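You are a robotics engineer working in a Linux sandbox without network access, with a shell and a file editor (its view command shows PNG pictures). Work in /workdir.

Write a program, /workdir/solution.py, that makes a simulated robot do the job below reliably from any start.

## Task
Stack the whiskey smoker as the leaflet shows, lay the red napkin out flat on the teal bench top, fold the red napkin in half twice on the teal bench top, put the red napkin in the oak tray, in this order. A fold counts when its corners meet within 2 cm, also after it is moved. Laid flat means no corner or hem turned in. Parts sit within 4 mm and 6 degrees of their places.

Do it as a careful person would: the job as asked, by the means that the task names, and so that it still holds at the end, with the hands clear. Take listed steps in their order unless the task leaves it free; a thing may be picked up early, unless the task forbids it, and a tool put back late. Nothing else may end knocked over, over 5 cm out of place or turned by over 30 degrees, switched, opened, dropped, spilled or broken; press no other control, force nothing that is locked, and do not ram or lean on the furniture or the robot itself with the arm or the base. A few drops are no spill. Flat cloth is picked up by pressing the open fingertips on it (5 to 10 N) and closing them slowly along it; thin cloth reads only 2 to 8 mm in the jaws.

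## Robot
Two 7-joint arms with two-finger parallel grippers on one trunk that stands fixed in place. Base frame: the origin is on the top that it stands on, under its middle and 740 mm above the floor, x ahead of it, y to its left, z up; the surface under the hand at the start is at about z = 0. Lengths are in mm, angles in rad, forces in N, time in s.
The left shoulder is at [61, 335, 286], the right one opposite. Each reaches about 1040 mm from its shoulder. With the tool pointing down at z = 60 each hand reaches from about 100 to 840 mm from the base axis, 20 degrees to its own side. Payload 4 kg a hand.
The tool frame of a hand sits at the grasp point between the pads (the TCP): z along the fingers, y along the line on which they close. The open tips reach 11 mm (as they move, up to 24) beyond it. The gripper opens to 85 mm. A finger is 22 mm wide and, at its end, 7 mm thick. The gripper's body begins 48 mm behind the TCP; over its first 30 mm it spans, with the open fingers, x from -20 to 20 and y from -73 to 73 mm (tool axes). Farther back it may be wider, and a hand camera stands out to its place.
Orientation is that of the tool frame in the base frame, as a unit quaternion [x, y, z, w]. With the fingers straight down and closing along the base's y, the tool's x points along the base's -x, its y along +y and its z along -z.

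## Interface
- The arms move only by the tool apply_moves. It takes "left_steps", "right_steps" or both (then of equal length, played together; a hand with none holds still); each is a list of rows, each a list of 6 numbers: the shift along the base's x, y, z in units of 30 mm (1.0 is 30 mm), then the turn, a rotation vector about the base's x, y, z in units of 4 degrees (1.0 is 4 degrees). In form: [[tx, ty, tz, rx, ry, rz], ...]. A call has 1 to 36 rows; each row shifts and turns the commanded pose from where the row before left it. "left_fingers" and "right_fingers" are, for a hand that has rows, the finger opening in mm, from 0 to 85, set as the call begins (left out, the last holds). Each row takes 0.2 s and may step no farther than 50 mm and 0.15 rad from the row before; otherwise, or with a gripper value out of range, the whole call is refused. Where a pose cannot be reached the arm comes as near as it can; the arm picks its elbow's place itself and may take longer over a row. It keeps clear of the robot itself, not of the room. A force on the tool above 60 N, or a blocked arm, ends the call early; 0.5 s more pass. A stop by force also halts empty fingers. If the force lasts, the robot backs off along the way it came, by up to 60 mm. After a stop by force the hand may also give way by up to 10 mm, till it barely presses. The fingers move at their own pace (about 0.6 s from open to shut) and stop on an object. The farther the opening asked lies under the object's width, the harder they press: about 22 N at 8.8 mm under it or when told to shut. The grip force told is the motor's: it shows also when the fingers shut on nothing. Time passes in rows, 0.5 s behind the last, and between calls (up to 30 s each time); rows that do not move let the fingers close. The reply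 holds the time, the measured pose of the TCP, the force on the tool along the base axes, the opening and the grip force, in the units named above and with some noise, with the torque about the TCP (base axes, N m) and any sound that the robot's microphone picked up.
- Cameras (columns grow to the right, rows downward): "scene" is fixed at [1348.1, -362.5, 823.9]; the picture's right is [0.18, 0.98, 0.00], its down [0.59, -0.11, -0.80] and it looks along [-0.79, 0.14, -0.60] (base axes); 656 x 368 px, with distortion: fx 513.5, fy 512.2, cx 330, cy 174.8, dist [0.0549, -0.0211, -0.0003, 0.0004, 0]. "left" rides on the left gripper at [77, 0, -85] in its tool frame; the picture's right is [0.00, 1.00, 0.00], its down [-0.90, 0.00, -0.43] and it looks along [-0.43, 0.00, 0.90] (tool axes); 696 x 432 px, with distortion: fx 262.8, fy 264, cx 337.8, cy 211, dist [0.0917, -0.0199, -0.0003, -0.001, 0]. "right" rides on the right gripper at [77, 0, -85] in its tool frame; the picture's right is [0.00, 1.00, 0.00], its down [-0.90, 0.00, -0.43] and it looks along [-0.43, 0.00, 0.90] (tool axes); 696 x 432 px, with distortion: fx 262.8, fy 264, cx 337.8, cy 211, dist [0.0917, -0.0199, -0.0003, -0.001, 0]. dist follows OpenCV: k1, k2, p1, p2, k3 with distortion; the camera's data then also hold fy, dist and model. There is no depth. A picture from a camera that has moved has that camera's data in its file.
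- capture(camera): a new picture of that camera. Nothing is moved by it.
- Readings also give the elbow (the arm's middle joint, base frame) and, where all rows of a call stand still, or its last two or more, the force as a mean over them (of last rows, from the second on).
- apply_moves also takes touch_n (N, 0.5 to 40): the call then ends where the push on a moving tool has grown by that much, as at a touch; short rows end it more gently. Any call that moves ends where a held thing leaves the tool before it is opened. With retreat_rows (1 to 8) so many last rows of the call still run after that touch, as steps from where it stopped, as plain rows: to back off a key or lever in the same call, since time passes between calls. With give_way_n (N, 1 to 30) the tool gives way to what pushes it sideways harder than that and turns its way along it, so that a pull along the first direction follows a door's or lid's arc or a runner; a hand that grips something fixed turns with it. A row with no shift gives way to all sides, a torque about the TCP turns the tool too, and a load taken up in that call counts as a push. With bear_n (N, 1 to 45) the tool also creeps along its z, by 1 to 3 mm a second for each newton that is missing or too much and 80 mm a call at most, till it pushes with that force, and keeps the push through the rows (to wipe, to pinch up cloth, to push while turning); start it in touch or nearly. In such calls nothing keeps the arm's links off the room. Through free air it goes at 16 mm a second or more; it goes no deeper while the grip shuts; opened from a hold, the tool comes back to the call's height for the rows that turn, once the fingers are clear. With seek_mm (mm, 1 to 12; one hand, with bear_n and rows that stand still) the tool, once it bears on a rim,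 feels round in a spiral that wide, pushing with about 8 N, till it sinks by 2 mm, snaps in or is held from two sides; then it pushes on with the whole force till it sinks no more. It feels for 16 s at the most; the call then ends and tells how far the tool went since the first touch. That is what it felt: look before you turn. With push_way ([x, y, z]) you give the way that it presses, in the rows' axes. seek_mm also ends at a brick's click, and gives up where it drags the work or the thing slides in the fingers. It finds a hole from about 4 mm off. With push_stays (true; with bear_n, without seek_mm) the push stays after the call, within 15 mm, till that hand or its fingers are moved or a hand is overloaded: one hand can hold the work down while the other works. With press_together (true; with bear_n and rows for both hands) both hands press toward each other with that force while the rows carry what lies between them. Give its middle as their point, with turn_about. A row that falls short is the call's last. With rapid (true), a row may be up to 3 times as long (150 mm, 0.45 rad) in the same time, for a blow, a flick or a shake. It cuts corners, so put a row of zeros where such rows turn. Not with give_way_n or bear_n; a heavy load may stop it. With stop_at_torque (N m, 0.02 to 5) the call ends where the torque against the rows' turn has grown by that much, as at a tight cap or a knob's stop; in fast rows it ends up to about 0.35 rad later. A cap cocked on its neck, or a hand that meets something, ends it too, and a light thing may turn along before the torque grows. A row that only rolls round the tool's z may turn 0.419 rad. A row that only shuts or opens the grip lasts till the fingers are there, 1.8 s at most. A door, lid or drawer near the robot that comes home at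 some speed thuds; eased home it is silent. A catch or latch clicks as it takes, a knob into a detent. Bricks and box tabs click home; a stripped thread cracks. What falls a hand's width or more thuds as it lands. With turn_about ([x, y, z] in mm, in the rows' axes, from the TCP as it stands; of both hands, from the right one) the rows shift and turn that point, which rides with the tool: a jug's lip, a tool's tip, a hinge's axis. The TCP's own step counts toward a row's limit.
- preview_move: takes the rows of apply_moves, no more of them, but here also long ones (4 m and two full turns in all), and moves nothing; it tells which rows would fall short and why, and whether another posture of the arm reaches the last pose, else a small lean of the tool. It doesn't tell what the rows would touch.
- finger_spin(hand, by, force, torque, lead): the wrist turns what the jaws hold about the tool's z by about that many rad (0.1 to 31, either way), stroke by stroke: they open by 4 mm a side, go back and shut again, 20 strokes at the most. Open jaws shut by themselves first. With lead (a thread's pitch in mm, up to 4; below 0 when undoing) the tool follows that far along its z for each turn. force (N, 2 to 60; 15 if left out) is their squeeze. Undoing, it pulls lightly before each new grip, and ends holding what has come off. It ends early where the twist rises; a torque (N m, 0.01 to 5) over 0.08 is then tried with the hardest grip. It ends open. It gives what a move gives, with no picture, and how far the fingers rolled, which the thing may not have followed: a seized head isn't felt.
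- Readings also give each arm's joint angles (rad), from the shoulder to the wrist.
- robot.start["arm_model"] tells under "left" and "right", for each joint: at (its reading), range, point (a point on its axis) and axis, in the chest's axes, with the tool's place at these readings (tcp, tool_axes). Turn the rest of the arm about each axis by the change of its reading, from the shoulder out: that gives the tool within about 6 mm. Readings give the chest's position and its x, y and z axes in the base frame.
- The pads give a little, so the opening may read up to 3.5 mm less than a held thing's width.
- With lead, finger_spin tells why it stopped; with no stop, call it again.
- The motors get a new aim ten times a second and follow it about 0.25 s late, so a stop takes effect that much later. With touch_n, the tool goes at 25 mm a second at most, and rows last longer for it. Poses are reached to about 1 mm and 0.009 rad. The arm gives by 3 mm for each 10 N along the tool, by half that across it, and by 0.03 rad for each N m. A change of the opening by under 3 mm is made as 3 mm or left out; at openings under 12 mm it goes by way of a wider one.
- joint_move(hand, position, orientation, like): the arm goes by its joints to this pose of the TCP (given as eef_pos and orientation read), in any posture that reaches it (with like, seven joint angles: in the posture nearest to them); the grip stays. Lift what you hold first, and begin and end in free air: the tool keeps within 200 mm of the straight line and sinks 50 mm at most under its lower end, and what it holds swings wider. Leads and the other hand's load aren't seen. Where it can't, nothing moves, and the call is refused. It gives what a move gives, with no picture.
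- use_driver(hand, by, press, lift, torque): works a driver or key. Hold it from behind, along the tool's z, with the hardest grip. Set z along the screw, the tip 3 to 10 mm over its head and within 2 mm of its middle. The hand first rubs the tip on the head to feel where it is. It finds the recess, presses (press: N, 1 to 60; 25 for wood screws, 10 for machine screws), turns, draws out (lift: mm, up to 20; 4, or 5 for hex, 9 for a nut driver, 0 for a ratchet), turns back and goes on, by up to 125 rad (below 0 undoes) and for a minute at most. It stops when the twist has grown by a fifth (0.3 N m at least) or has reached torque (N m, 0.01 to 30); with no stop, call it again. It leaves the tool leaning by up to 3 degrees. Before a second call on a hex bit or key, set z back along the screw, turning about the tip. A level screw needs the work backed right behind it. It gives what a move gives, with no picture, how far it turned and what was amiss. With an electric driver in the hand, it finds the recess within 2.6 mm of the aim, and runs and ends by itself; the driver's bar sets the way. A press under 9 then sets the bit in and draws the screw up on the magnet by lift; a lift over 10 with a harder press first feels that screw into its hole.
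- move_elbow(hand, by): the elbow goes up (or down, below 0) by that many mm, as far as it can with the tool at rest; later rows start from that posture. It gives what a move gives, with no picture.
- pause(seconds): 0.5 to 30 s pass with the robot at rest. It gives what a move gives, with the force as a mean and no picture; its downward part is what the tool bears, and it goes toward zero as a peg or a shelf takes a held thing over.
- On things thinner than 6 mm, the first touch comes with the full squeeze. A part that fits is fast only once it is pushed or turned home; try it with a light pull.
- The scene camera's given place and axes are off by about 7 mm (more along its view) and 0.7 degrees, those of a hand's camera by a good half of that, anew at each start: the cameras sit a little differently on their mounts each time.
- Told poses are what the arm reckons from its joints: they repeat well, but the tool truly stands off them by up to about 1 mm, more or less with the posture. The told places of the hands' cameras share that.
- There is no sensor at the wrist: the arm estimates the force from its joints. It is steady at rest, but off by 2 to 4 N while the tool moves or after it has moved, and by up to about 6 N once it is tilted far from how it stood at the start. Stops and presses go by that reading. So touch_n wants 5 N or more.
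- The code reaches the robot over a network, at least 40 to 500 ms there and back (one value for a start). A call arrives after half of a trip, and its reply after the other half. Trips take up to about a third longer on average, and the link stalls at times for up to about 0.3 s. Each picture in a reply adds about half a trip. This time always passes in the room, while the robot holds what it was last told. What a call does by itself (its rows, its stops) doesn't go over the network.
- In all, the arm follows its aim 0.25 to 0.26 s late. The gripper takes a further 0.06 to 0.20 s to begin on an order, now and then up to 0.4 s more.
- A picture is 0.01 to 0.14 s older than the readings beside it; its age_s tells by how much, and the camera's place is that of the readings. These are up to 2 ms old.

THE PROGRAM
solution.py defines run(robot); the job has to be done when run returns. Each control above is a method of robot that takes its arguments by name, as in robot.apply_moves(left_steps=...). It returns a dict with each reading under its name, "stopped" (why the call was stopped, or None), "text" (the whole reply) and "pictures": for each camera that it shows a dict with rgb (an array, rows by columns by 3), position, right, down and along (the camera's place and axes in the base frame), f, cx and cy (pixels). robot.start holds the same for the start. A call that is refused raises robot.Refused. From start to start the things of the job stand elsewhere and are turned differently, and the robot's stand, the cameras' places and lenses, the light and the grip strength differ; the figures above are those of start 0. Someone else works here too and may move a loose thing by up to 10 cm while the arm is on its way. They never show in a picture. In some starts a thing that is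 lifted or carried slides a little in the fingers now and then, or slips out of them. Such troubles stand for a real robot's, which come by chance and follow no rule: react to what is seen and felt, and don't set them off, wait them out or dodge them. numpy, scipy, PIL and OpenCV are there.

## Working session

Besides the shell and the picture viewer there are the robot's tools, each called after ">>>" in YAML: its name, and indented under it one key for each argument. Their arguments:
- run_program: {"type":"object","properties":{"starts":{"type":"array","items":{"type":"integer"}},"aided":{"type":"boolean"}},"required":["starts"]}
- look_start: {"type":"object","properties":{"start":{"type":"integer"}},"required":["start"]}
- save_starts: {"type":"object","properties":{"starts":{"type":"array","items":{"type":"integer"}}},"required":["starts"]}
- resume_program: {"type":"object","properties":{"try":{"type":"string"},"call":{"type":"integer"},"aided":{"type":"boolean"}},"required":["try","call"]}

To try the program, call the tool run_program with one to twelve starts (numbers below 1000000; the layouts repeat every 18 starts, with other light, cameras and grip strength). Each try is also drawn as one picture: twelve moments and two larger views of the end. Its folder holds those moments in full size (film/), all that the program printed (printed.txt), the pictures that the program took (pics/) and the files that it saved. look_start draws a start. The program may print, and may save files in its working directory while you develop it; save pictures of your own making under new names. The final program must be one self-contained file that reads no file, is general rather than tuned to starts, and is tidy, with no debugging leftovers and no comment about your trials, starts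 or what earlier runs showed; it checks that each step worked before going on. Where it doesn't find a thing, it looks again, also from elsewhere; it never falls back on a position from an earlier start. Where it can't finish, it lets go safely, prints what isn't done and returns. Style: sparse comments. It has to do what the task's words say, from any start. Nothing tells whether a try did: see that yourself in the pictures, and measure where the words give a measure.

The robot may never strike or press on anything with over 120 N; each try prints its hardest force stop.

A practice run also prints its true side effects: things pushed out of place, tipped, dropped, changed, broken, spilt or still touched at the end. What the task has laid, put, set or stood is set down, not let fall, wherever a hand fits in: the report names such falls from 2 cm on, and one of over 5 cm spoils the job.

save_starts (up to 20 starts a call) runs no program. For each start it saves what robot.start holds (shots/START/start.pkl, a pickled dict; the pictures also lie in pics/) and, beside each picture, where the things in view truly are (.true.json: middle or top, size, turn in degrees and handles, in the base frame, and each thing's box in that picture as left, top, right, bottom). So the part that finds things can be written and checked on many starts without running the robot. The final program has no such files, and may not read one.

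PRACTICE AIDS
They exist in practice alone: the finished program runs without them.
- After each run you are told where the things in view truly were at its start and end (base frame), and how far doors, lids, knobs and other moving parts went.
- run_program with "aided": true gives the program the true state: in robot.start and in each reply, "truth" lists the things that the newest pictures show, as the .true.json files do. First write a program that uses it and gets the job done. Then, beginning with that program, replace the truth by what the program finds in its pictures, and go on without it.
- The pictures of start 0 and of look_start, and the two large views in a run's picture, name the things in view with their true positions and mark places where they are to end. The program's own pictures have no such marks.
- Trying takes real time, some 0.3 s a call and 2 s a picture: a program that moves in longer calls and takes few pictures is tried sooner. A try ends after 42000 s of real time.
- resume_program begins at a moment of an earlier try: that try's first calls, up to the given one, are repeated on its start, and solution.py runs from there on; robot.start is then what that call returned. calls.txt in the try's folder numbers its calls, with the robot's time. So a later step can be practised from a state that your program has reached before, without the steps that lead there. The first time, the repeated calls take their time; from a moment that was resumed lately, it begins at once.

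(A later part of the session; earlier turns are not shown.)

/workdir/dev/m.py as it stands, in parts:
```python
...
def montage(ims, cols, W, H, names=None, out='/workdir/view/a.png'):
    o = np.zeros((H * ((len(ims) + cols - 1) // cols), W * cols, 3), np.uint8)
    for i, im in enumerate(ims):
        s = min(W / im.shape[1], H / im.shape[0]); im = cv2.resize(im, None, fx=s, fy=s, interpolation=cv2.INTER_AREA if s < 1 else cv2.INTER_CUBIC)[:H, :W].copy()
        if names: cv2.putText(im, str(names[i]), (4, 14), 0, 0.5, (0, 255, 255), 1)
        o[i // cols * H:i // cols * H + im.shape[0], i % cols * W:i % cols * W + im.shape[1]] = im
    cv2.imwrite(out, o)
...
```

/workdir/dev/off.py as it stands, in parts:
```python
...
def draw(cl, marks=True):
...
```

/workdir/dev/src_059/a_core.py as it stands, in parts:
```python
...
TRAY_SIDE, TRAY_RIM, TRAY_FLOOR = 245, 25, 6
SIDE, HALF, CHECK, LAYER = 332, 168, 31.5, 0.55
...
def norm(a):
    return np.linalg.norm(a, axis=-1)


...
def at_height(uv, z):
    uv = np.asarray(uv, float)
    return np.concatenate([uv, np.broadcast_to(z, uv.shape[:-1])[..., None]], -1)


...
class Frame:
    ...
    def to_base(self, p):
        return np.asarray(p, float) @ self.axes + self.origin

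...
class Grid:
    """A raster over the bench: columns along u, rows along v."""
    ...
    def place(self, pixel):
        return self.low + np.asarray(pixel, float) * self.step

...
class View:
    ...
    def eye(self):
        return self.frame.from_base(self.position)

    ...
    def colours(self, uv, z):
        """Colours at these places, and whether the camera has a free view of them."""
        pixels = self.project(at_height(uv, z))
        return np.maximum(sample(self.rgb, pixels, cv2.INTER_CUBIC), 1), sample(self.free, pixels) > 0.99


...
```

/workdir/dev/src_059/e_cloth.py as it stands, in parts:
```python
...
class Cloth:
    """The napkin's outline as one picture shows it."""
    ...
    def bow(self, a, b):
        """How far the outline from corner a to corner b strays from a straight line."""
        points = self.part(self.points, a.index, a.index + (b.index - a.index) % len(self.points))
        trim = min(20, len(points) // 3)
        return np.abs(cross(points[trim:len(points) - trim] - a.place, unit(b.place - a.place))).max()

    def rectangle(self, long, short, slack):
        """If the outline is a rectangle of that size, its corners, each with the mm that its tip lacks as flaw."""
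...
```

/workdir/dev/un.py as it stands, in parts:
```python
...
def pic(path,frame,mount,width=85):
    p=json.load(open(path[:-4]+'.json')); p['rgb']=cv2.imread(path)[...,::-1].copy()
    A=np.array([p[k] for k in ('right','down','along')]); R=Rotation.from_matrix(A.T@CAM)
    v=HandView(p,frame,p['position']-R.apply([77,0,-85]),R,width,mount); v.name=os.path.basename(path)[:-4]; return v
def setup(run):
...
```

View /workdir/view/a.png

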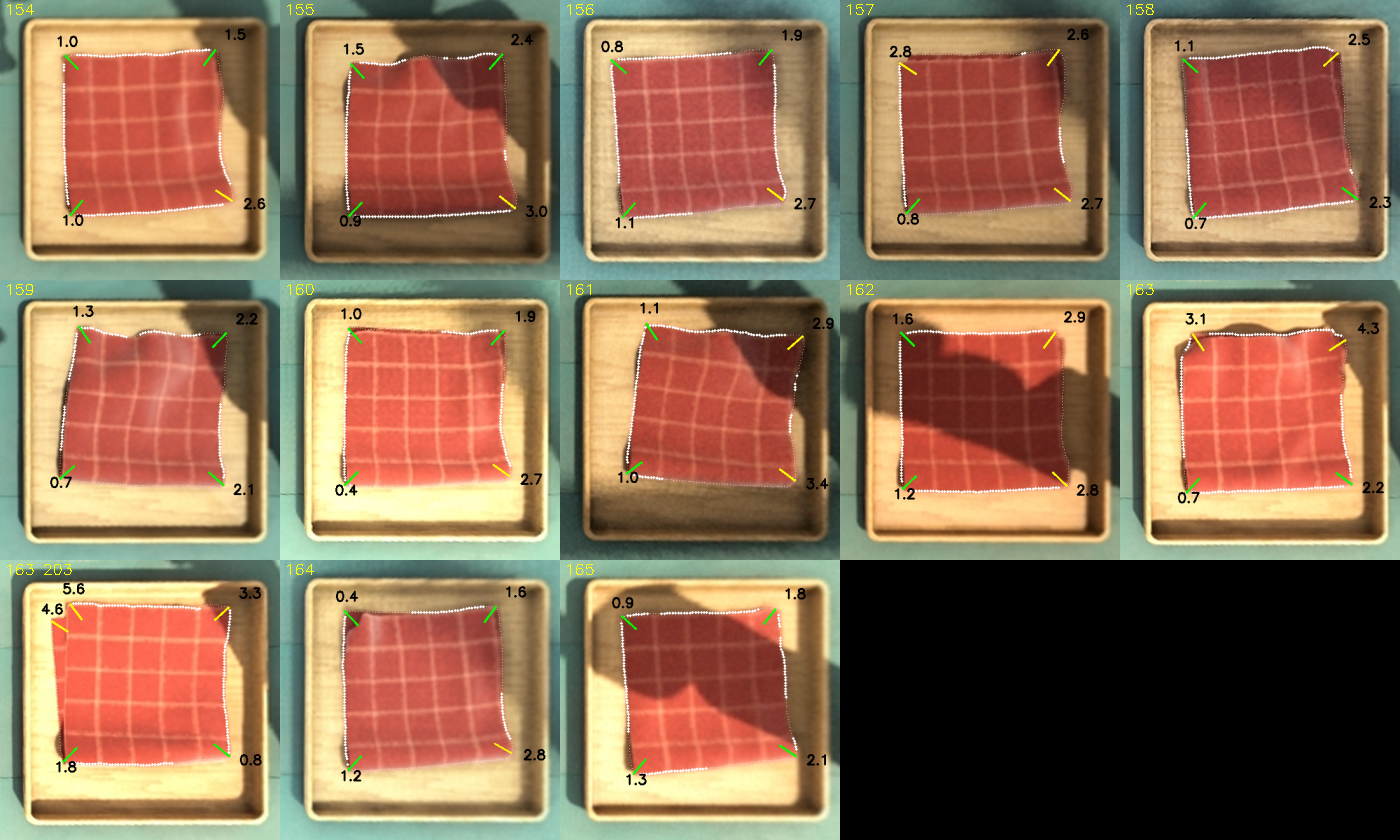

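```bash
cd /workdir; cat src/d_stack.py
```

```text
def find_front_edge(views, frame):
    """The bench's long edge beyond the work, as a frame whose v = 0 lies on it."""
    grid = Grid((-1000, -200), (700, 1100), 3.0)
    teal, other = np.zeros((2,) + grid.shape, bool)
    for view in views:
        rgb, seen = view.colours(grid.uv, 0)
        mask = is_teal(*tints(rgb, seen))
        teal |= seen & mask
        other |= seen & ~mask
    top = largest(grid.grow(grid.grow(teal, -9), 9))
    points = outline(top)
    corners = grid.place(cv2.approxPolyDP(cv2.convexHull(points), 4, True)[:, 0])
    points = grid.place(points[grid.grow(other & ~teal, 6)[points[:, 1], points[:, 0]]])
    middle, best = grid.uv[top].mean(0), np.zeros((0, 2))
    for a, b in zip(corners, np.roll(corners, 1, 0)):
        normal = unit(np.array([b[1] - a[1], a[0] - b[0]]))
        on_edge = points[np.abs((points - a) @ normal) < 12]
        if ((a - middle) @ normal) * (middle @ normal) > 0 and len(on_edge) > len(best):
            best = on_edge
    if len(best) < 100:
        return None
    line = cv2.fitLine(np.float32(best), cv2.DIST_HUBER, 0, 0.01, 0.01).ravel()
    normal = np.array([line[1], -line[0]]) * np.sign((line[2:] - middle) @ [line[1], -line[0]])
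    return Frame(frame.to_base(at_height(line[2:] + 3 * normal, 0))[:2], frame.yaw + heading_of(normal))


def find_tray(view, grid):
    """Corners of the tray's rim."""
    rgb, seen = view.colours(grid.uv, TRAY_RIM)
    green, yellow = tints(rgb, seen)
    wood = seen & ~is_teal(green, yellow) & (redness(green, yellow) < 0.2) & (yellow > 0.0)
    labels, count = ndimage.label(ndimage.binary_fill_holes(grid.grow(grid.grow(wood, -4), 4)))
    for i in 1 + np.nonzero(np.bincount(labels.ravel())[1:] * grid.step ** 2 > 0.6 * TRAY_SIDE ** 2)[0]:
        box = cv2.minAreaRect(np.float32(grid.uv[grid.grow(grid.grow(labels == i, -30), 30)]))
        if np.all(np.abs(np.array(box[1]) - TRAY_SIDE) < 20):
            return np.float64(cv2.boxPoints((box[0], (TRAY_SIDE, TRAY_SIDE), box[2])))
    return None


def hand_shape(opening):
    """Points on the outside of the gripper and its camera, in tool axes."""
    tip, half = tip_reach(opening), opening / 2
    points = [(x * a, y * b, z) for a in (-1, 0, 1) for b in (-1, 1) for x, y, z in (
        (11, half + 8, tip), (12, half + 15, tip - 36), (20, max(half + 31, 55), -30), (20, max(half + 31, 62), -70))]
    points += [(*d * 47, z) for d in way(np.arange(0, 360, 30)) for z in (-78, -140, -220)]
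    points += [(x, y, z) for x in (60, 82, 105) for y in (-30, 0, 30) for z in (-66, -110)]
    return np.array(points, float)


class Bench:
    """What stands where."""

    def __init__(self, arms):
        self.arms = arms
        self.places, self.stacked = {}, [COASTER]
        self.front = self.tray = self.back = self.end = None

    def hand_points(self, pose, opening):
        frame = self.arms.frame
        return pose[:3] + frame.rotation(pose).apply(hand_shape(opening)) @ frame.axes.T

    def room(self, pose, opening, skip=()):
        """The least gap between a hand at this pose and the parts, the leaflet and what lies past the bench's end."""
        points = self.hand_points(pose, opening)
        gap = np.min(points[:, 1] - np.interp(points[:, 0], *self.back) + 0.36 * points[:, 2])
        gap = min(gap, points[:, 0].min() - self.end + 70)
        for part in PARTS:
            if part not in skip:
                stacked = part in self.stacked
                beside = norm(points[:, :2] - self.places[COASTER if stacked else part]) - part.radius
                gap = min(gap, np.maximum(beside, points[:, 2] - part.height - part.seat * stacked).min())
        return gap

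    def look_for(self, part):
        """A picture of the right hand in which things of a colour like this part's are masked."""
        view = self.arms.look('right')
        for other in {CHIMNEY, BASKET, LID} - {part} if part in PROFILES else ():
            stacked = other in self.stacked
            ring = self.places[COASTER if stacked else other] + (other.radius + 2) * way(np.arange(0, 360, 15))
            pixels = view.project(np.vstack([at_height(ring, other.seat * stacked + z) for z in (0, other.height)]))
            cv2.fillConvexPoly(view.free, cv2.convexHull(np.int32(np.clip(pixels, -3000, 3000))), 0)
        return view

    def is_tray(self, uv, margin=0):
        return np.all((uv > self.tray.min(0) - margin) & (uv < self.tray.max(0) + margin), -1)

    def is_top(self, uv, margin=0):
        """Whether these places are on the bench top, clear of the tray and the front edge."""
        return ~self.is_tray(uv, margin) & (uv[..., 1] < self.front - margin)

    def find_back(self, view):
        """For each u, how far forward the leaflet and other tall things stand."""
        grid = Grid((-600, -500), (170, -60), 2.0)
        rgb, seen = view.colours(grid.uv, 0)
        green, yellow = tints(rgb, seen)
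        taken = seen & ~is_teal(green, yellow) & ~grid.grow(largest(seen & (redness(green, yellow) > 0.25)), 14)
        for part, place in self.places.items():
            for z in (0, part.height / 2, part.height):
                taken &= norm(grid.uv - view.hit(view.project(at_height(place, z)), 0)) > part.radius + 10
        taken = grid.grow(largest(grid.grow(taken, -8)), 12) & taken
        reach = np.where(taken, grid.uv[..., 1], -500).max(0)
        self.back = grid.uv[0, :, 0], ndimage.maximum_filter1d(reach, 11)

    def find_end(self, view):
        grid = Grid((-900, -150), (0, self.front), 4.0)
        rgb, seen = view.colours(grid.uv, 0)
        self.end = grid.uv[largest(grid.grow(seen & is_teal(*tints(rgb, seen)), -8)), 0].min() - 8

    def survey(self):
        arms = self.arms
        arms.glide({hand: [arms.raised(hand, 380)] for hand in HANDS}, fingers=dict(left=85, right=85))
        arms.take_posture('left', Pose(80, 300, 400, 45))
        arms.take_posture('right', Pose(-290, 590, 400, 45))
        grid = Grid((-750, 150), (250, 950), 2.0)
        views, best = [], {}
        for pose in (Pose(-290, 590, 400, 45), Pose(-300, 520, 380, 45, 12), Pose(-400, 600, 380, 45, 5),
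                     Pose(-200, 620, 360, 45), Pose(-300, 450, 380, 45, 12)):
            arms.move(right=pose)
            views.append(arms.look('right'))
            for part in PARTS:
                place, score = spot_part(views[-1], part, grid)
                share = fit_scaled(views[-1], part, place, 0, 10, (0.96, 1, 1.04))[1]
                if score > 0.55 and share > 0.3 and score > best.get(part, 0):
                    self.places[part], best[part] = place, score
            if len(self.places) == len(PARTS) and len(views) > 1:
                break
        else:
            raise Failed('not found: ' + ', '.join(part.name for part in PARTS if part not in self.places))
        self.calibrate(views[0])
        views[1].remount(arms.mount['right'])
        self.settle_frame(views[0])
        views[1].frame = arms.frame
        self.find_back(views[1])
        self.find_end(views[1])

    def calibrate(self, overview):
        arms = self.arms
        views = [overview]
        for attempt in range(3):
            at, middle = self.places[COASTER], np.mean([self.places[part] for part in PARTS[1:]], 0)
            for spot, z, turn in ((middle, 240, 70), (middle, 200, 160), (middle, 240, 250),
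                                  (at, 130, 260), (at, 130, 170), (at, 130, 70)):
                arms.move(right=Pose(*spot, z + 15 * attempt, arms.outward('right', spot) + turn))
                views.append(arms.look('right'))
            mount, places, error = fit_mount(views, self.places)
            if error < 0.7 + 0.3 * attempt:
                break
            arms.travel(300, right=Pose(*at, 380, arms.outward('right', at) + 180))
            views = [arms.look('right')]
            for part in PARTS:
                around = Grid(self.places[part] - 200, self.places[part] + 200, 2.0)
                self.places[part] = spot_part(views[0], part, around)[0]
        else:
            raise Failed('the right camera could not be calibrated')
        arms.mount['right'], self.places = mount, places
        overview.remount(mount)
        at = places[COASTER]
        toward = unit(arms.shoulder('left') - at)
        aside = at - 200 * toward + 170 * unit(arms.shoulder('right') - at)
        arms.travel(340, right=Pose(*aside, 340, arms.outward('right', aside) + 180))
        short = max(norm(arms.shoulder('left') - at) - 770, 0)
        for attempt in range(3):
            views = []
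            for gap, z, turn, pitch in ((150, 220, -70, 0), (110, 280, 0, 20), (90, 130, 0, 15), (150, 200, 60, 0)):
                spot = at + toward * (gap + short + 15 * attempt)
                arms.move(left=Pose(*spot, z, heading_of(toward) + turn, pitch))
                views.append(arms.look('left'))
            mount, _, error = fit_mount(views, places, known=True)
            if error < 0.8 + 0.3 * attempt:
                break
            for part in PARTS:
                place, score = spot_part(views[1], part, Grid(places[part] - 170, places[part] + 170, 2.0))
                if score > 0.55 and norm(place - places[part]) > 25:
                    places[part] = place
        else:
            raise Failed('the left camera could not be calibrated')
        arms.mount['left'] = mount

    def settle_frame(self, overview):
        """Finds the front edge and the tray, and puts the origin where the napkin will lie flat."""
        arms, old = self.arms, self.arms.frame
        for shift in ((0, 0), (-60, 60), (60, 30)):
            arms.travel(330, left=Pose(110 + shift[0], 270 + shift[1], 400, 45, 5))
            view = arms.look('left')
            frame = find_front_edge([overview, view], old)
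            if frame is not None:
                view.frame = frame
                tray = find_tray(view, Grid((-700, -600), (900, -8), 2.0))
                view.frame = old
                if tray is not None:
                    break
        else:
            raise Failed('the bench or the tray was not found')
        origin = np.array([tray[:, 0].min() - 28 - HALF, -HALF - 22])
        arms.frame = Frame(frame.to_base(at_height(origin, 0))[:2], frame.yaw)
        self.tray, self.front = tray - origin, -origin[1]
        self.places = {part: arms.frame.from_base(old.to_base(at_height(place, 0)))[:2]
                       for part, place in self.places.items()}


class Righter:
    """Stands up a wooden part that has fallen over, by up to a quarter turn with each grip."""
    hand = 'right'

    def __init__(self, arms, bench):
        self.arms, self.bench = arms, bench

    def look_around(self, part):
        arms, bench, views = self.arms, self.bench, []
        at = bench.places[part]
        for heading in arms.outward(self.hand, at) + np.array([50, 135, 225, 310]):
            poses = [Pose(*(at - gap * way(heading)), z, heading) for gap in (90, 40, -10, -50)
                     for z in (110, 140, 170, 200)]
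            arms.travel(160, {self.hand: 85}, right=max(poses, key=lambda pose: min(bench.room(pose, 85), 25)))
            views.append(bench.look_for(part))
        return views

    def backed(self, pose, distance):
        frame = self.arms.frame
        return Pose(*(pose[:3] - frame.rotation(pose).apply([0, 0, distance]) @ frame.axes.T), *pose[3:])

    def grip(self, part, foot, axis):
        """A grip across the part's widest ring, and the pitch that stands it up or else lays it on its side."""
        arms, (radius, bottom, top) = self.arms, PROFILES[part][0]
        centre, options = foot + axis * (bottom + top) / 2, []
        for turn, pitch in product(range(15, 350, 10), (-30, -15, 0, 15)):
            pose = Pose(*centre, arms.outward(self.hand, centre[:2]) + turn, pitch)
            pose = self.backed(pose, tip_reach(2 * radius) - 9)
            rotation = arms.attitude(self.hand, pose)
            ahead, across, along = rotation.inv().apply(axis @ arms.frame.axes)
            tilt = wrap(np.degrees(np.arctan2(ahead, -along)) - 30) + 30
            lean = (rotation * arms.frame.rotation(pose).inv()).magnitude()
            room = min(self.bench.room(self.backed(pose, back), Stacker.opening(2 * radius), [part])
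                       for back in (0, 35, 70))
            end = np.clip(tilt, -15, 62)
            if abs(tilt - end) > 56:
                end = np.clip(tilt - np.sign(tilt) * LYING_TILT[part], -30, 62)
            options.append((min(abs(tilt - end), 140) / 25 + 40 * across ** 2 + 30 * lean + max(8 - room, 0)
                            + abs(pitch) / 90 + abs(turn - 180) / 400, pose, end))
        return min(options)[1:]

    def berth(self, part, views, pitch):
        """A pose at that pitch over bare bench top, with room for the hand and around the part."""
        arms, bench, grid = self.arms, self.bench, Grid((-600, -300), (200, self.bench.front), 4.0)
        bare = norm(grid.uv - bench.places[part]) < part.radius + 5
        for view in views:
            rgb, seen = view.colours(grid.uv, 0)
            bare |= seen & is_teal(*tints(rgb, seen))
        clear = ndimage.distance_transform_edt(np.pad(grid.grow(grid.grow(bare, 4), -4), 1))[1:-1, 1:-1] * grid.step

        def cost(pose):
            points = bench.hand_points(pose, 85)
            room = min(bench.room(pose, 85, [part]), bench.room(self.backed(pose, 150), 0) - 30,
                       grid.read(clear, points[points[:, 2] < 50, :2]).min())
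            return max(20 - room, 0) + max(90 - grid.read(clear, pose[:2]), 0) / 4 + norm(pose[:2]) / 25

        spots = grid.uv[::5, ::5][clear[::5, ::5] >= min(50, 0.8 * clear.max())]
        spots = sorted(spots, key=lambda spot: max(abs(norm(spot - arms.shoulder(self.hand)) - 570), 100))[:150]
        return min((Pose(*spot, 30, arms.outward(self.hand, spot) + turn, pitch)
                    for spot in spots for turn in (110, 130, 150)), key=cost)

    def turn_up(self, part, views, foot, axis):
        arms, width = self.arms, 2 * PROFILES[part][0][0]
        pose, pitch = self.grip(part, foot, axis)
        end = self.berth(part, views, pitch)
        arms.travel(160, {self.hand: Stacker.opening(width)}, right=self.backed(pose, 70))
        if not arms.glide({self.hand: [pose]}, 10, touch_n=9) or arms.miss(self.hand, pose) < 5:
            arms.rest([self.hand], 3, width - 12)
            if abs(arms.width(self.hand) - width) < 6:
                path = [self.backed(pose, 70), pose._replace(z=165),
                        end._replace(z=165, pitch=pose.pitch), end._replace(z=75)]
                if arms.move(right=path, speed=30, within=8):
                    arms.glide({self.hand: [end._replace(z=10)]}, 5, touch_n=7)
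                self.bench.places[part] = np.array(arms.pose(self.hand)[:2])
        arms.rest([self.hand], 2, Stacker.opening(width))
        away = self.backed(arms.pose(self.hand), 50)
        arms.move(right=[away, away._replace(z=170), away._replace(z=200, pitch=0)], speed=30, within=8)


class Stacker:
    hand = 'right'

    def __init__(self, arms, bench):
        self.arms, self.bench, self.righter = arms, bench, Righter(arms, bench)
        self.feet = dict.fromkeys(PARTS, 0)

    def stance(self, part, uv, foot, prefer=None):
        """The pose that grips a part there with the most room around the hand."""
        arms = self.arms
        outward = arms.outward(self.hand, uv)
        pitch = np.degrees(np.arcsin(np.clip((norm(uv - arms.shoulder(self.hand)) - 630) / 310, 0, 0.4)))
        if prefer is not None:
            pitch = prefer.pitch
        z = foot + part.grip_tips + tip_reach(part.grip_width) * np.cos(np.radians(pitch)) + 0.19 * pitch
        skip = [part] + [p for p in self.bench.stacked if p.seat + p.height < foot + 15]
        poses = [Pose(*uv, z, outward + 180 + turn, pitch) for turn in range(-120, 121, 15)]
        return max(poses, key=lambda pose: min(self.bench.room(pose, self.opening(part.grip_width), skip), 18)
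                   - abs(pose.heading - outward - 180) / (30 if pitch < 3 else 8))

    @staticmethod
    def opening(width):
        return min(width + 22, 85)

    def search(self, part):
        """Finds a loose part anew and, if it is a wooden one that has fallen over, stands it up."""
        for _ in range(7):
            self.find(part)
            if part not in PROFILES or self.feet[part]:
                return
            views = self.righter.look_around(part)
            foot, axis, share = fit_pose(views, part, self.bench.places[part])
            if share < 0.5:
                return
            self.bench.places[part] = (foot + axis * part.height / 2)[:2]
            if axis[2] > 0.97:
                self.feet[part] = COASTER.height * (foot[2] > 9)
                return
            try:
                self.righter.turn_up(part, views, foot, axis)
            except Blocked:
                self.arms.let_go()
            self.arms.straighten(self.hand)
        raise Failed(f'the {part.name} could not be stood up again')

    def find(self, part):
        """Looks for a loose part from higher up, and from several sides if need be."""
        arms, last = self.arms, self.bench.places[part]
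        for turn, z in ((180, 300), (90, 380), (270, 380)):
            spot = last + unit(arms.shoulder(self.hand) - last) * max(0, norm(last - arms.shoulder(self.hand)) - 560)
            arms.travel(200, right=Pose(*spot, z, arms.outward(self.hand, spot) + turn, 8), fingers={self.hand: 85})
            view = self.bench.look_for(part)
            place, score = spot_part(view, part, Grid(last - z, last + z, 2.0))
            place, share = fit_part(view, COASTER_RIM if part is COASTER else part, place, reach=10)
            if score > 0.35 if part in PROFILES else score > 0.55 and share > 0.35:
                self.bench.places[part], self.feet[part] = place, 0
                return
        if part is COASTER or not self.search_stack(part):
            raise Failed(f'the {part.name} was not found')

    def search_stack(self, part):
        """Looks from two sides for a part that has landed on the coaster or the stack."""
        arms, bench = self.arms, self.bench
        at, under, views, best = bench.places[COASTER], bench.stacked[-1], [], 0.45
        for turn in (130, 230):
            arms.travel(200, right=Pose(*at, part.seat + 170, arms.outward(self.hand, at) + turn))
            views.append(arms.look(self.hand))
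        guesses = Grid(at - 84, at + 85, 14.0).uv.reshape(-1, 2)
        for foot in {0, 9, COASTER.height, part.seat, under.seat + under.height}:
            for guess in guesses[norm(guesses - at) < (90 if foot <= COASTER.height else 30)]:
                place, share = fit_part(views[0], part, guess, foot, reach=9)
                if share > best:
                    again, agreed = fit_part(views[1], part, place, foot)
                    score = min(share, agreed) - norm(again - place) / 20
                    if score > best:
                        bench.places[part], self.feet[part], best = again, foot, score
        return best > 0.45

    def measure_top(self, pitch, as_seat=False):
        """Where the stack's uppermost part has its axis. The seat round the basket is the chimney's."""
        arms, bench = self.arms, self.bench
        top = bench.stacked[-1]
        shape = CHIMNEY._replace(edges=CHIMNEY.edges[1:]) if as_seat and top is BASKET else top
        for attempt in range(3):
            at = bench.places[COASTER]
            heading = arms.outward(self.hand, at) + 180 + (0, 50, -50)[attempt]
            arms.travel(top.seat + top.height + 70, right=Pose(*at, top.seat + top.height + 75, heading, pitch))
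            view = arms.look(self.hand)
            base, share = fit_part(view, COASTER_RIM, at, reach=8)
            if share > 0.35:
                centre, share = fit_part(view, shape, base, shape.seat, reach=5)
                bench.places[COASTER] = base
                if share > 0.45:
                    return centre
            else:
                self.search(COASTER)
        return None

    def sight(self, part):
        """The exact place of a loose part under the hand, if both its edges and its colour are there."""
        view, foot = self.arms.look(self.hand), self.feet[part]
        place, share = fit_part(view, part, self.bench.places[part], foot)
        rough, score = spot_part(view, part, Grid(place - 70, place + 70, 2.0))
        return place if share > 0.45 and (foot or score > 0.3 and norm(rough - place) < 30) else None

    def pick(self, part):
        """Returns the pose of the grip and how far the part's axis stands off it."""
        arms, bench, opening = self.arms, self.bench, self.opening(part.grip_width)
        clear = max(p.height + p.seat * (p in bench.stacked) for p in PARTS) + 50
        for _ in range(7):
            top = self.feet[part] + part.height
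            pose = self.stance(part, bench.places[part], self.feet[part])
            arms.travel(clear, {self.hand: opening}, right=pose._replace(z=top + 65))
            place = self.sight(part)
            if place is not None:
                bench.places[part] = place
                pose = pose._replace(u=place[0], v=place[1])
                arms.move(right=pose._replace(z=top + 32))
                if not arms.glide({self.hand: [pose]}, 10, touch_n=9) or arms.pose(self.hand).z < pose.z + 3:
                    arms.move(right=pose, within=1.3)
                    arms.rest([self.hand], 3, max(part.grip_width - 12, 0))
                    if abs(arms.width(self.hand) - part.grip_width) < 4:
                        held = arms.pose(self.hand)
                        along = way(held.heading)
                        return held, along * ((place - held[:2]) @ along)
                    arms.rest([self.hand], 2, opening)
            self.search(part)
        raise Failed(f'the {part.name} could not be picked up')

    def set_down(self, pose, entry):
        """Lowers the held part, and feels for the seat if it lands on a rim entry higher. True if it is seated."""
        arms = self.arms
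        if not arms.move(right=pose._replace(z=pose.z + entry + 6), within=1.0):
            return False
        for _ in range(3):
            stopped = arms.glide({self.hand: [pose._replace(z=pose.z - 6)]}, 4, touch_n=7)
            if not stopped or arms.pose(self.hand).z < pose.z + entry - 2:
                break
            if arms.pose(self.hand).z < pose.z + entry + 4:
                arms.rest([self.hand], 2, bear_n=8, seek_mm=5, push_way=[0, 0, -1])
                break
        return -5 < arms.pose(self.hand).z - pose.z < entry - 2

    def make_room(self):
        """Pushes the coaster, with the glass in it, out of the napkin's way."""
        arms, bench = self.arms, self.bench
        loose = [p for p in PARTS if p not in bench.stacked]

        def pusher(centre, ahead, gap):
            return Pose(*(centre - gap * ahead), tip_reach(50) + 6, heading_of(ahead))

        def cost(aim):
            line, start = np.linspace(at, aim, 20)[4:], pusher(at, unit(aim - at), 76)
            gap = min(norm(line - bench.places[p]).min() - p.radius - COASTER.radius for p in loose)
            stay = min(norm(aim - bench.places[p]) - p.radius - COASTER.radius for p in loose)
            return (0.2 * norm(aim - at) + max(aim[0] + HALF + 160, 0) + 20 * max(10 - gap, 0) + max(45 - stay, 0)
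                    + 20 * max(8 - bench.room(start, 50, bench.stacked), 0)
                    + 500 * (not arms.can_head(self.hand, aim, start.heading, 20)))

        for _ in range(3):
            at = bench.places[COASTER]
            if at[0] < -HALF - 145:
                return
            aim = min(Grid((-HALF - 190, -80), (-HALF - 146, bench.front - 72), 8.0).uv.reshape(-1, 2), key=cost)
            ahead = unit(aim - at)
            start = pusher(at, ahead, 76)
            arms.travel(150, {self.hand: 50}, right=start._replace(z=70))
            arms.glide({self.hand: [start]}, 10, touch_n=8)
            if arms.pose(self.hand).z < start.z + 6:
                arms.move(right=[pusher(aim, ahead, 63), pusher(aim, ahead, 80)], speed=10)
                bench.places[COASTER] = aim
            arms.move(right=arms.raised(self.hand, 150))
            self.measure_top(0)
        if bench.places[COASTER][0] > -HALF - 110:
            raise Failed('the coaster could not be moved aside')

    def holds(self, part):
        return self.arms.width(self.hand) > part.grip_width - 4

    def tallest_on_way(self, part):
        bench = self.bench
        line = np.linspace(bench.places[part], bench.places[COASTER], 20)
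        loose = [p.height for p in PARTS[len(bench.stacked) + 1:] if norm(line - bench.places[p]).min() < p.radius + 55]
        return max(loose + [p.seat + p.height for p in bench.stacked])

    def add(self, part):
        arms, bench = self.arms, self.bench
        under = bench.stacked[-1]
        entry = under.seat + under.height - part.seat
        for _ in range(5):
            aim = self.measure_top(self.stance(part, bench.places[part], 0).pitch, as_seat=True)
            if aim is None and not self.feet[part]:
                raise Failed(f'the {under.name} is not in its place')
            held, offset = self.pick(part)
            pose = self.stance(part, bench.places[COASTER] if aim is None else aim, part.seat, held)
            offset = way(pose.heading) * (offset @ way(held.heading))
            pose = Pose(*(pose[:2] - offset), held.z - self.feet[part] + part.seat, *pose[3:])
            height = held.z - self.feet[part] + self.tallest_on_way(part) + 13
            if arms.travel(height, right=pose._replace(z=height)) and self.holds(part) and self.set_down(pose, entry):
                released = arms.pose(self.hand)
                arms.rest([self.hand], 2, self.opening(part.grip_width))
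                bench.stacked.append(part)
                centre = self.measure_top(0)
                if centre is not None and norm(centre - bench.places[COASTER]) < (4.5 if part is BASKET else 3.5):
                    return
                bench.stacked.pop()
                arms.move(right=released._replace(z=height + 30))
                arms.glide({self.hand: [released]}, 10, touch_n=9)
                arms.rest([self.hand], 3, max(part.grip_width - 12, 0))
            height = max(height, arms.pose(self.hand).z + entry + 10)
            if self.holds(part) and arms.travel(height, right=held._replace(z=held.z + 25)):
                arms.glide({self.hand: [held._replace(z=held.z - 6)]}, 5, touch_n=7)
                arms.rest([self.hand], 2, self.opening(part.grip_width))
            else:
                self.search(part)
        raise Failed(f'the {part.name} could not be seated')

    def run(self):
        for part in PARTS[1:]:
            self.add(part)
            if part is GLASS:
                self.make_room()
```

```bash
cd /workdir; grep -n -A3 "^def way\|^def heading_of" src/a_core.py; grep -n -A22 "^class Frame" src/a_core.py
cat > dev/t44.py <<'E'
from un import *
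ims=[];names=[]
for run in ['059_start%d'%s for s in range(154,166)]:
    a,b,R,L=setup(run)
    for l in L[5:]:
        v=pic(l,a.frame,a.mount['left'])
        if v.eye[2]>390:
            c=Cloth(v,b.tray.mean(0),200,TRAY_FLOOR+4)
            if c.area>15000 and norm(c.middle-b.tray.mean(0))<60:
                k=c.rectangle(HALF-3,HALF-3,60)
                if k: print(run,v.name[:3],[(a.frame.to_base(at_height(x.place,0))[:2].round().astype(int).tolist(),round(x.flaw)) for x in sorted(k,key=lambda x:x.place.sum())],flush=True)
    last=[r for r in R if r>L[4] and pic(r,a.frame,a.mount['right']).eye[2]>490][-1]
    c=Cloth(pic(last,a.frame,a.mount['right'])); k=c.rectangle(SIDE,SIDE,60); sides=list(zip(k,k[1:]+k[:1]))
    print('   flat',os.path.basename(last),[round(x.flaw) for x in k],[round(norm(x.place-y.place)) for x,y in sides],[round(c.bow(x,y),1) for x,y in sides])
    ims.append(draw(c)[90:510,90:510]); names.append(run[-3:])
montage(ims,4,380,380,names)
E
cd dev && timeout 560 python3 t44.py
```

```text
45:def way(heading):
46-    return np.stack([np.sin(np.radians(heading)), np.cos(np.radians(heading))], -1)
47-
48-
49:def heading_of(d):
50-    return np.degrees(np.arctan2(d[0], d[1]))
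51-
52-
67:class Frame:
68-    def __init__(self, origin=(0, 0), yaw=0.0):
69-        self.origin, self.yaw = at_height(origin, 0), yaw
70-        c, s = np.cos(np.radians(yaw)), np.sin(np.radians(yaw))
71-        self.axes = np.array([[-s, c, 0], [c, s, 0], [0, 0, 1]])
72-
73-    def to_base(self, p):
74-        return np.asarray(p, float) @ self.axes + self.origin
75-
76-    def from_base(self, p):
77-        return (np.asarray(p, float) - self.origin) @ self.axes.T
78-
79-    def rotation(self, pose):
80-        lean = Rotation.from_euler('ZYX', [self.yaw + pose.heading, pose.pitch, pose.roll], degrees=True)
81-        return lean * DOWN * Rotation.from_euler('z', pose.spin, degrees=True)
82-
83-
84-class Grid:
85-    """A raster over the bench: columns along u, rows along v."""
86-
87-    def __init__(self, low, high, step):
88-        self.low, self.step = np.array(low, float), step
89-        self.uv = np.stack(np.meshgrid(np.arange(low[0], high[0], step), np.arange(low[1], high[1], step)), -1)
059_start154 241 [([168, 34], 2), ([44, 146], 8), ([283, 156], 4), ([154, 266], 1)]
   flat 191_right.png [6, 4, 7, 5] [331, 333, 334, 328] [np.float64(2.3), np.float64(3.2), np.float64(1.1), np.float64(4.8)]
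059_start155 254 [([175, 47], 2), ([49, 152], 2), ([285, 155], 5), ([155, 273], 2)]
   flat 203_right.png [11, 1, 8, 6] [332, 334, 332, 330] [np.float64(3.2), np.float64(6.1), np.float64(2.1), np.float64(4.9)]
059_start156 269 [([181, 26], 2), ([51, 139], 6), ([292, 151], 4), ([158, 259], 1)]
   flat 218_right.png [8, 7, 3, 3] [328, 332, 333, 333] [np.float64(3.2), np.float64(7.0), np.float64(1.4), np.float64(4.0)]
059_start157 236 [([171, 29], 9), ([42, 151], 8), ([285, 153], 4), ([152, 266], 3)]
   flat 185_right.png [7, 3, 9, 6] [336, 331, 331, 322] [np.float64(2.0), np.float64(6.6), np.float64(3.0), np.float64(8.0)]
059_start158 296 [([173, 37], 1), ([44, 142], 9), ([284, 161], 4), ([146, 269], 1)]
   flat 247_right.png [8, 6, 5, 12] [328, 330, 336, 332] [np.float64(1.8), np.float64(5.1), np.float64(2.0), np.float64(9.0)]
059_start159 286 [([154, 41], 1), ([276, 135], 4), ([45, 155], 2), ([161, 259], 1)]
   flat 237_right.png [6, 7, 4, 5] [331, 333, 330, 334] [np.float64(2.0), np.float64(8.1), np.float64(2.2), np.float64(6.6)]
059_start160 240 [([159, 27], 4), ([279, 142], 3), ([45, 151], 3), ([153, 258], 1)]
   flat 190_right.png [5, 3, 5, 4] [331, 327, 329, 332] [np.float64(3.5), np.float64(7.0), np.float64(2.7), np.float64(1.7)]
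059_start161 250 [([147, 43], 3), ([271, 140], 4), ([38, 172], 0), ([154, 276], 6)]
   flat 199_right.png [8, 3, 8, 4] [325, 331, 334, 323] [np.float64(5.6), np.float64(5.4), np.float64(2.7), np.float64(3.0)]
059_start162 291 [([167, 25], 5), ([284, 146], 4), ([46, 145], 8), ([157, 266], 2)]
   flat 240_right.png [5, 1, 7, 5] [328, 331, 329, 330] [np.float64(2.2), np.float64(9.4), np.float64(1.4), np.float64(3.9)]
059_start163 203 [([165, 12], 17), ([276, 140], 4), ([36, 149], 0), ([147, 259], 3)]
059_start163 562 [([165, 28], 11), ([38, 146], 11), ([280, 149], 3), ([153, 267], 2)]
   flat 516_right.png [9, 2, 5, 8] [324, 327, 334, 330] [np.float64(3.2), np.float64(9.0), np.float64(2.9), np.float64(7.8)]
059_start164 255 [([168, 28], 3), ([46, 140], 5), ([283, 150], 4), ([153, 259], 1)]
Traceback (most recent call last):
  File "/workdir/dev/t44.py", line 13, in <module>
    c=Cloth(pic(last,a.frame,a.mount['right'])); k=c.rectangle(SIDE,SIDE,60); sides=list(zip(k,k[1:]+k[:1]))
                                                                                               ~^^^^
TypeError: 'NoneType' object is not subscriptable
```

```bash
cd /workdir; ls -l --time-style=full-iso runs/059_start*/film.png | awk '{print $7,$9}'
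cat > dev/t45.py <<'E'
from un import *
ims=[];names=[]
for run in ['058_start%d'%s for s in range(142,154)]+['059_start164','059_start165']:
    a,b,R,L=setup(run)
    for l in L[5:]:
        v=pic(l,a.frame,a.mount['left'])
        if v.eye[2]>390:
            c=Cloth(v,b.tray.mean(0),200,TRAY_FLOOR+4)
            if c.area>15000 and norm(c.middle-b.tray.mean(0))<60:
                k=c.rectangle(HALF-3,HALF-3,60)
                if k:
                    print(run,v.name[:3],[(a.frame.to_base(at_height(x.place,0))[:2].round().astype(int).tolist(),round(x.flaw)) for x in sorted(k,key=lambda x:x.place@(1,-1))],flush=True)
                    if '148' in run: ims.append(draw(c)[90:510,90:510]); names.append('148 tray')
for run in ['059_start%d'%s for s in range(154,166)]:
    a,b,R,L=setup(run)
    for last in [r for r in R if r>L[4] and pic(r,a.frame,a.mount['right']).eye[2]>490][-2 if '164' in run else -1:]:
        c=Cloth(pic(last,a.frame,a.mount['right']))
        if '164' in run: print(last,c.whole,c.hidden.sum(),c.area/SIDE**2)
        ims.append(draw(c)[70:530,70:530]); names.append(run[-3:]+' '+os.path.basename(last)[:3])
montage(ims,5,300,300,names)
E
cd dev && timeout 570 python3 t45.py; ls ../runs/059_start164/pics/*.png | tail -16 | xargs -n1 basename | tr '\n' ' '
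```

```text
00:00:00.000000000 runs/059_start154/film.png
00:00:00.000000000 runs/059_start155/film.png
00:00:00.000000000 runs/059_start156/film.png
00:00:00.000000000 runs/059_start157/film.png
00:00:00.000000000 runs/059_start158/film.png
00:00:00.000000000 runs/059_start159/film.png
00:00:00.000000000 runs/059_start160/film.png
00:00:00.000000000 runs/059_start161/film.png
00:00:00.000000000 runs/059_start162/film.png
00:00:00.000000000 runs/059_start163/film.png
00:00:00.000000000 runs/059_start164/film.png
00:00:00.000000000 runs/059_start165/film.png
058_start142 229 [([285, 149], 4), ([170, 26], 5), ([154, 258], 0), ([46, 141], 2)]
058_start143 234 [([280, 151], 4), ([163, 30], 4), ([148, 267], 3), ([39, 150], 7)]
058_start144 246 [([280, 154], 4), ([163, 32], 4), ([149, 263], 0), ([45, 148], 2)]
058_start145 236 [([279, 144], 4), ([157, 29], 3), ([152, 265], 2), ([39, 152], 5)]
058_start146 228 [([292, 159], 4), ([182, 32], 4), ([157, 266], 2), ([53, 141], 7)]
058_start147 242 [([284, 144], 4), ([175, 40], 1), ([157, 263], 3), ([55, 144], 2)]
058_start148 245 [([289, 155], 4), ([168, 37], 14), ([159, 269], 1), ([52, 156], 6)]
058_start149 221 [([286, 151], 4), ([172, 28], 4), ([153, 263], 2), ([47, 144], 4)]
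058_start150 272 [([283, 155], 4), ([171, 31], 5), ([153, 267], 1), ([45, 147], 5)]
058_start151 292 [([280, 138], 5), ([155, 263], 2), ([154, 25], 5), ([43, 151], 4)]
058_start153 232 [([282, 132], 4), ([162, 14], 6), ([157, 253], 2), ([49, 136], 1)]
059_start164 255 [([283, 150], 4), ([168, 28], 3), ([153, 259], 1), ([46, 140], 5)]
059_start165 310 [([282, 155], 5), ([170, 29], 4), ([149, 262], 1), ([52, 143], 1)]
/workdir/runs/059_start164/pics/198_right.png True 0 1.002349760487734
/workdir/runs/059_start164/pics/206_right.png False 1 1.0033749455653942
118_right.png 121_left.png 126_right.png 144_right.png 146_left.png 152_right.png 168_right.png 170_right.png 172_left.png 178_right.png 198_right.png 206_right.png 222_left.png 240_left.png 243_left.png 255_left.png 
```

View /workdir/view/a.png

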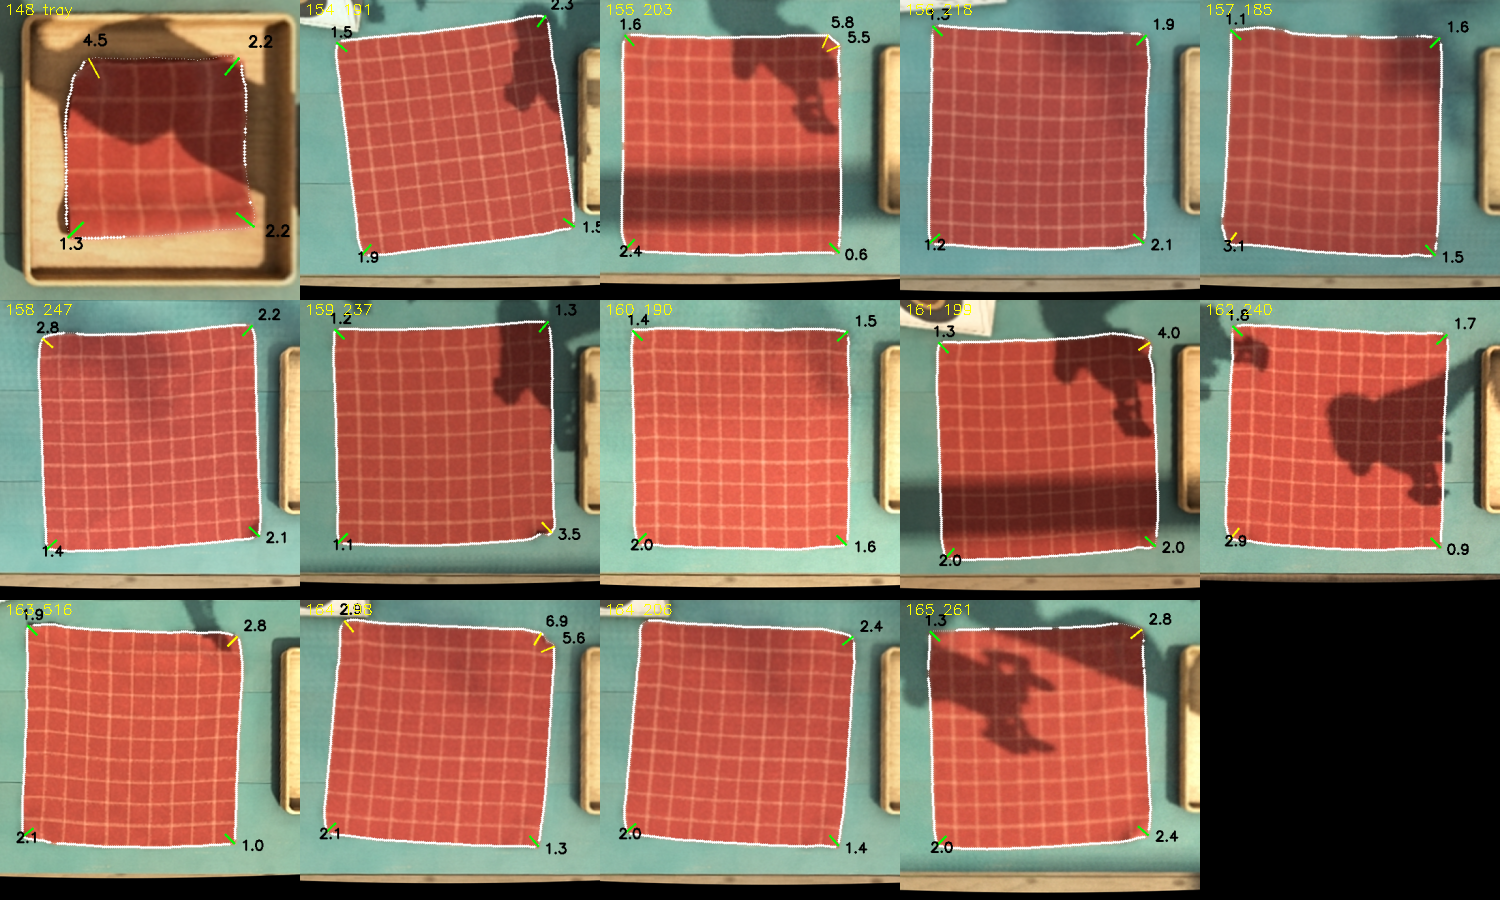

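```bash
cd /workdir; cat > dev/t46.py <<'E'
from un import *
ims=[];names=[]
for s in (155,158,163,165,164):
    run='059_start%d'%s; a,b,R,L=setup(run)
    for r in R:
        v=pic(r,a.frame,a.mount['right'])
        if r>L[4] and v.eye[2]>490:
            c=Cloth(v); k=c.rectangle(SIDE,SIDE,13)
            if k and 9.5<max(x.flaw for x in k)<17:
                w=max(k,key=lambda x:x.flaw); g=Grid(w.place-50,w.place+50,0.35)
                rgb,_=v.colours(g.uv,1); rgb=np.float32(rgb); rgb=rgb/rgb.max()*255
                ims.append(np.uint8(rgb)); names.append('%d %s f%.1f'%(s,v.name[:3],w.flaw))
print(names); montage(ims,5,286,286,names)
E
cd dev && timeout 500 python3 t46.py
```

```text
['155 195 f10.9', '155 203 f10.7', '158 204 f16.4', '158 236 f14.2', '158 247 f12.2', '163 298 f12.4', '163 306 f12.6', '163 397 f10.3', '163 507 f12.0', '165 261 f9.6', '164 198 f16.3']
```

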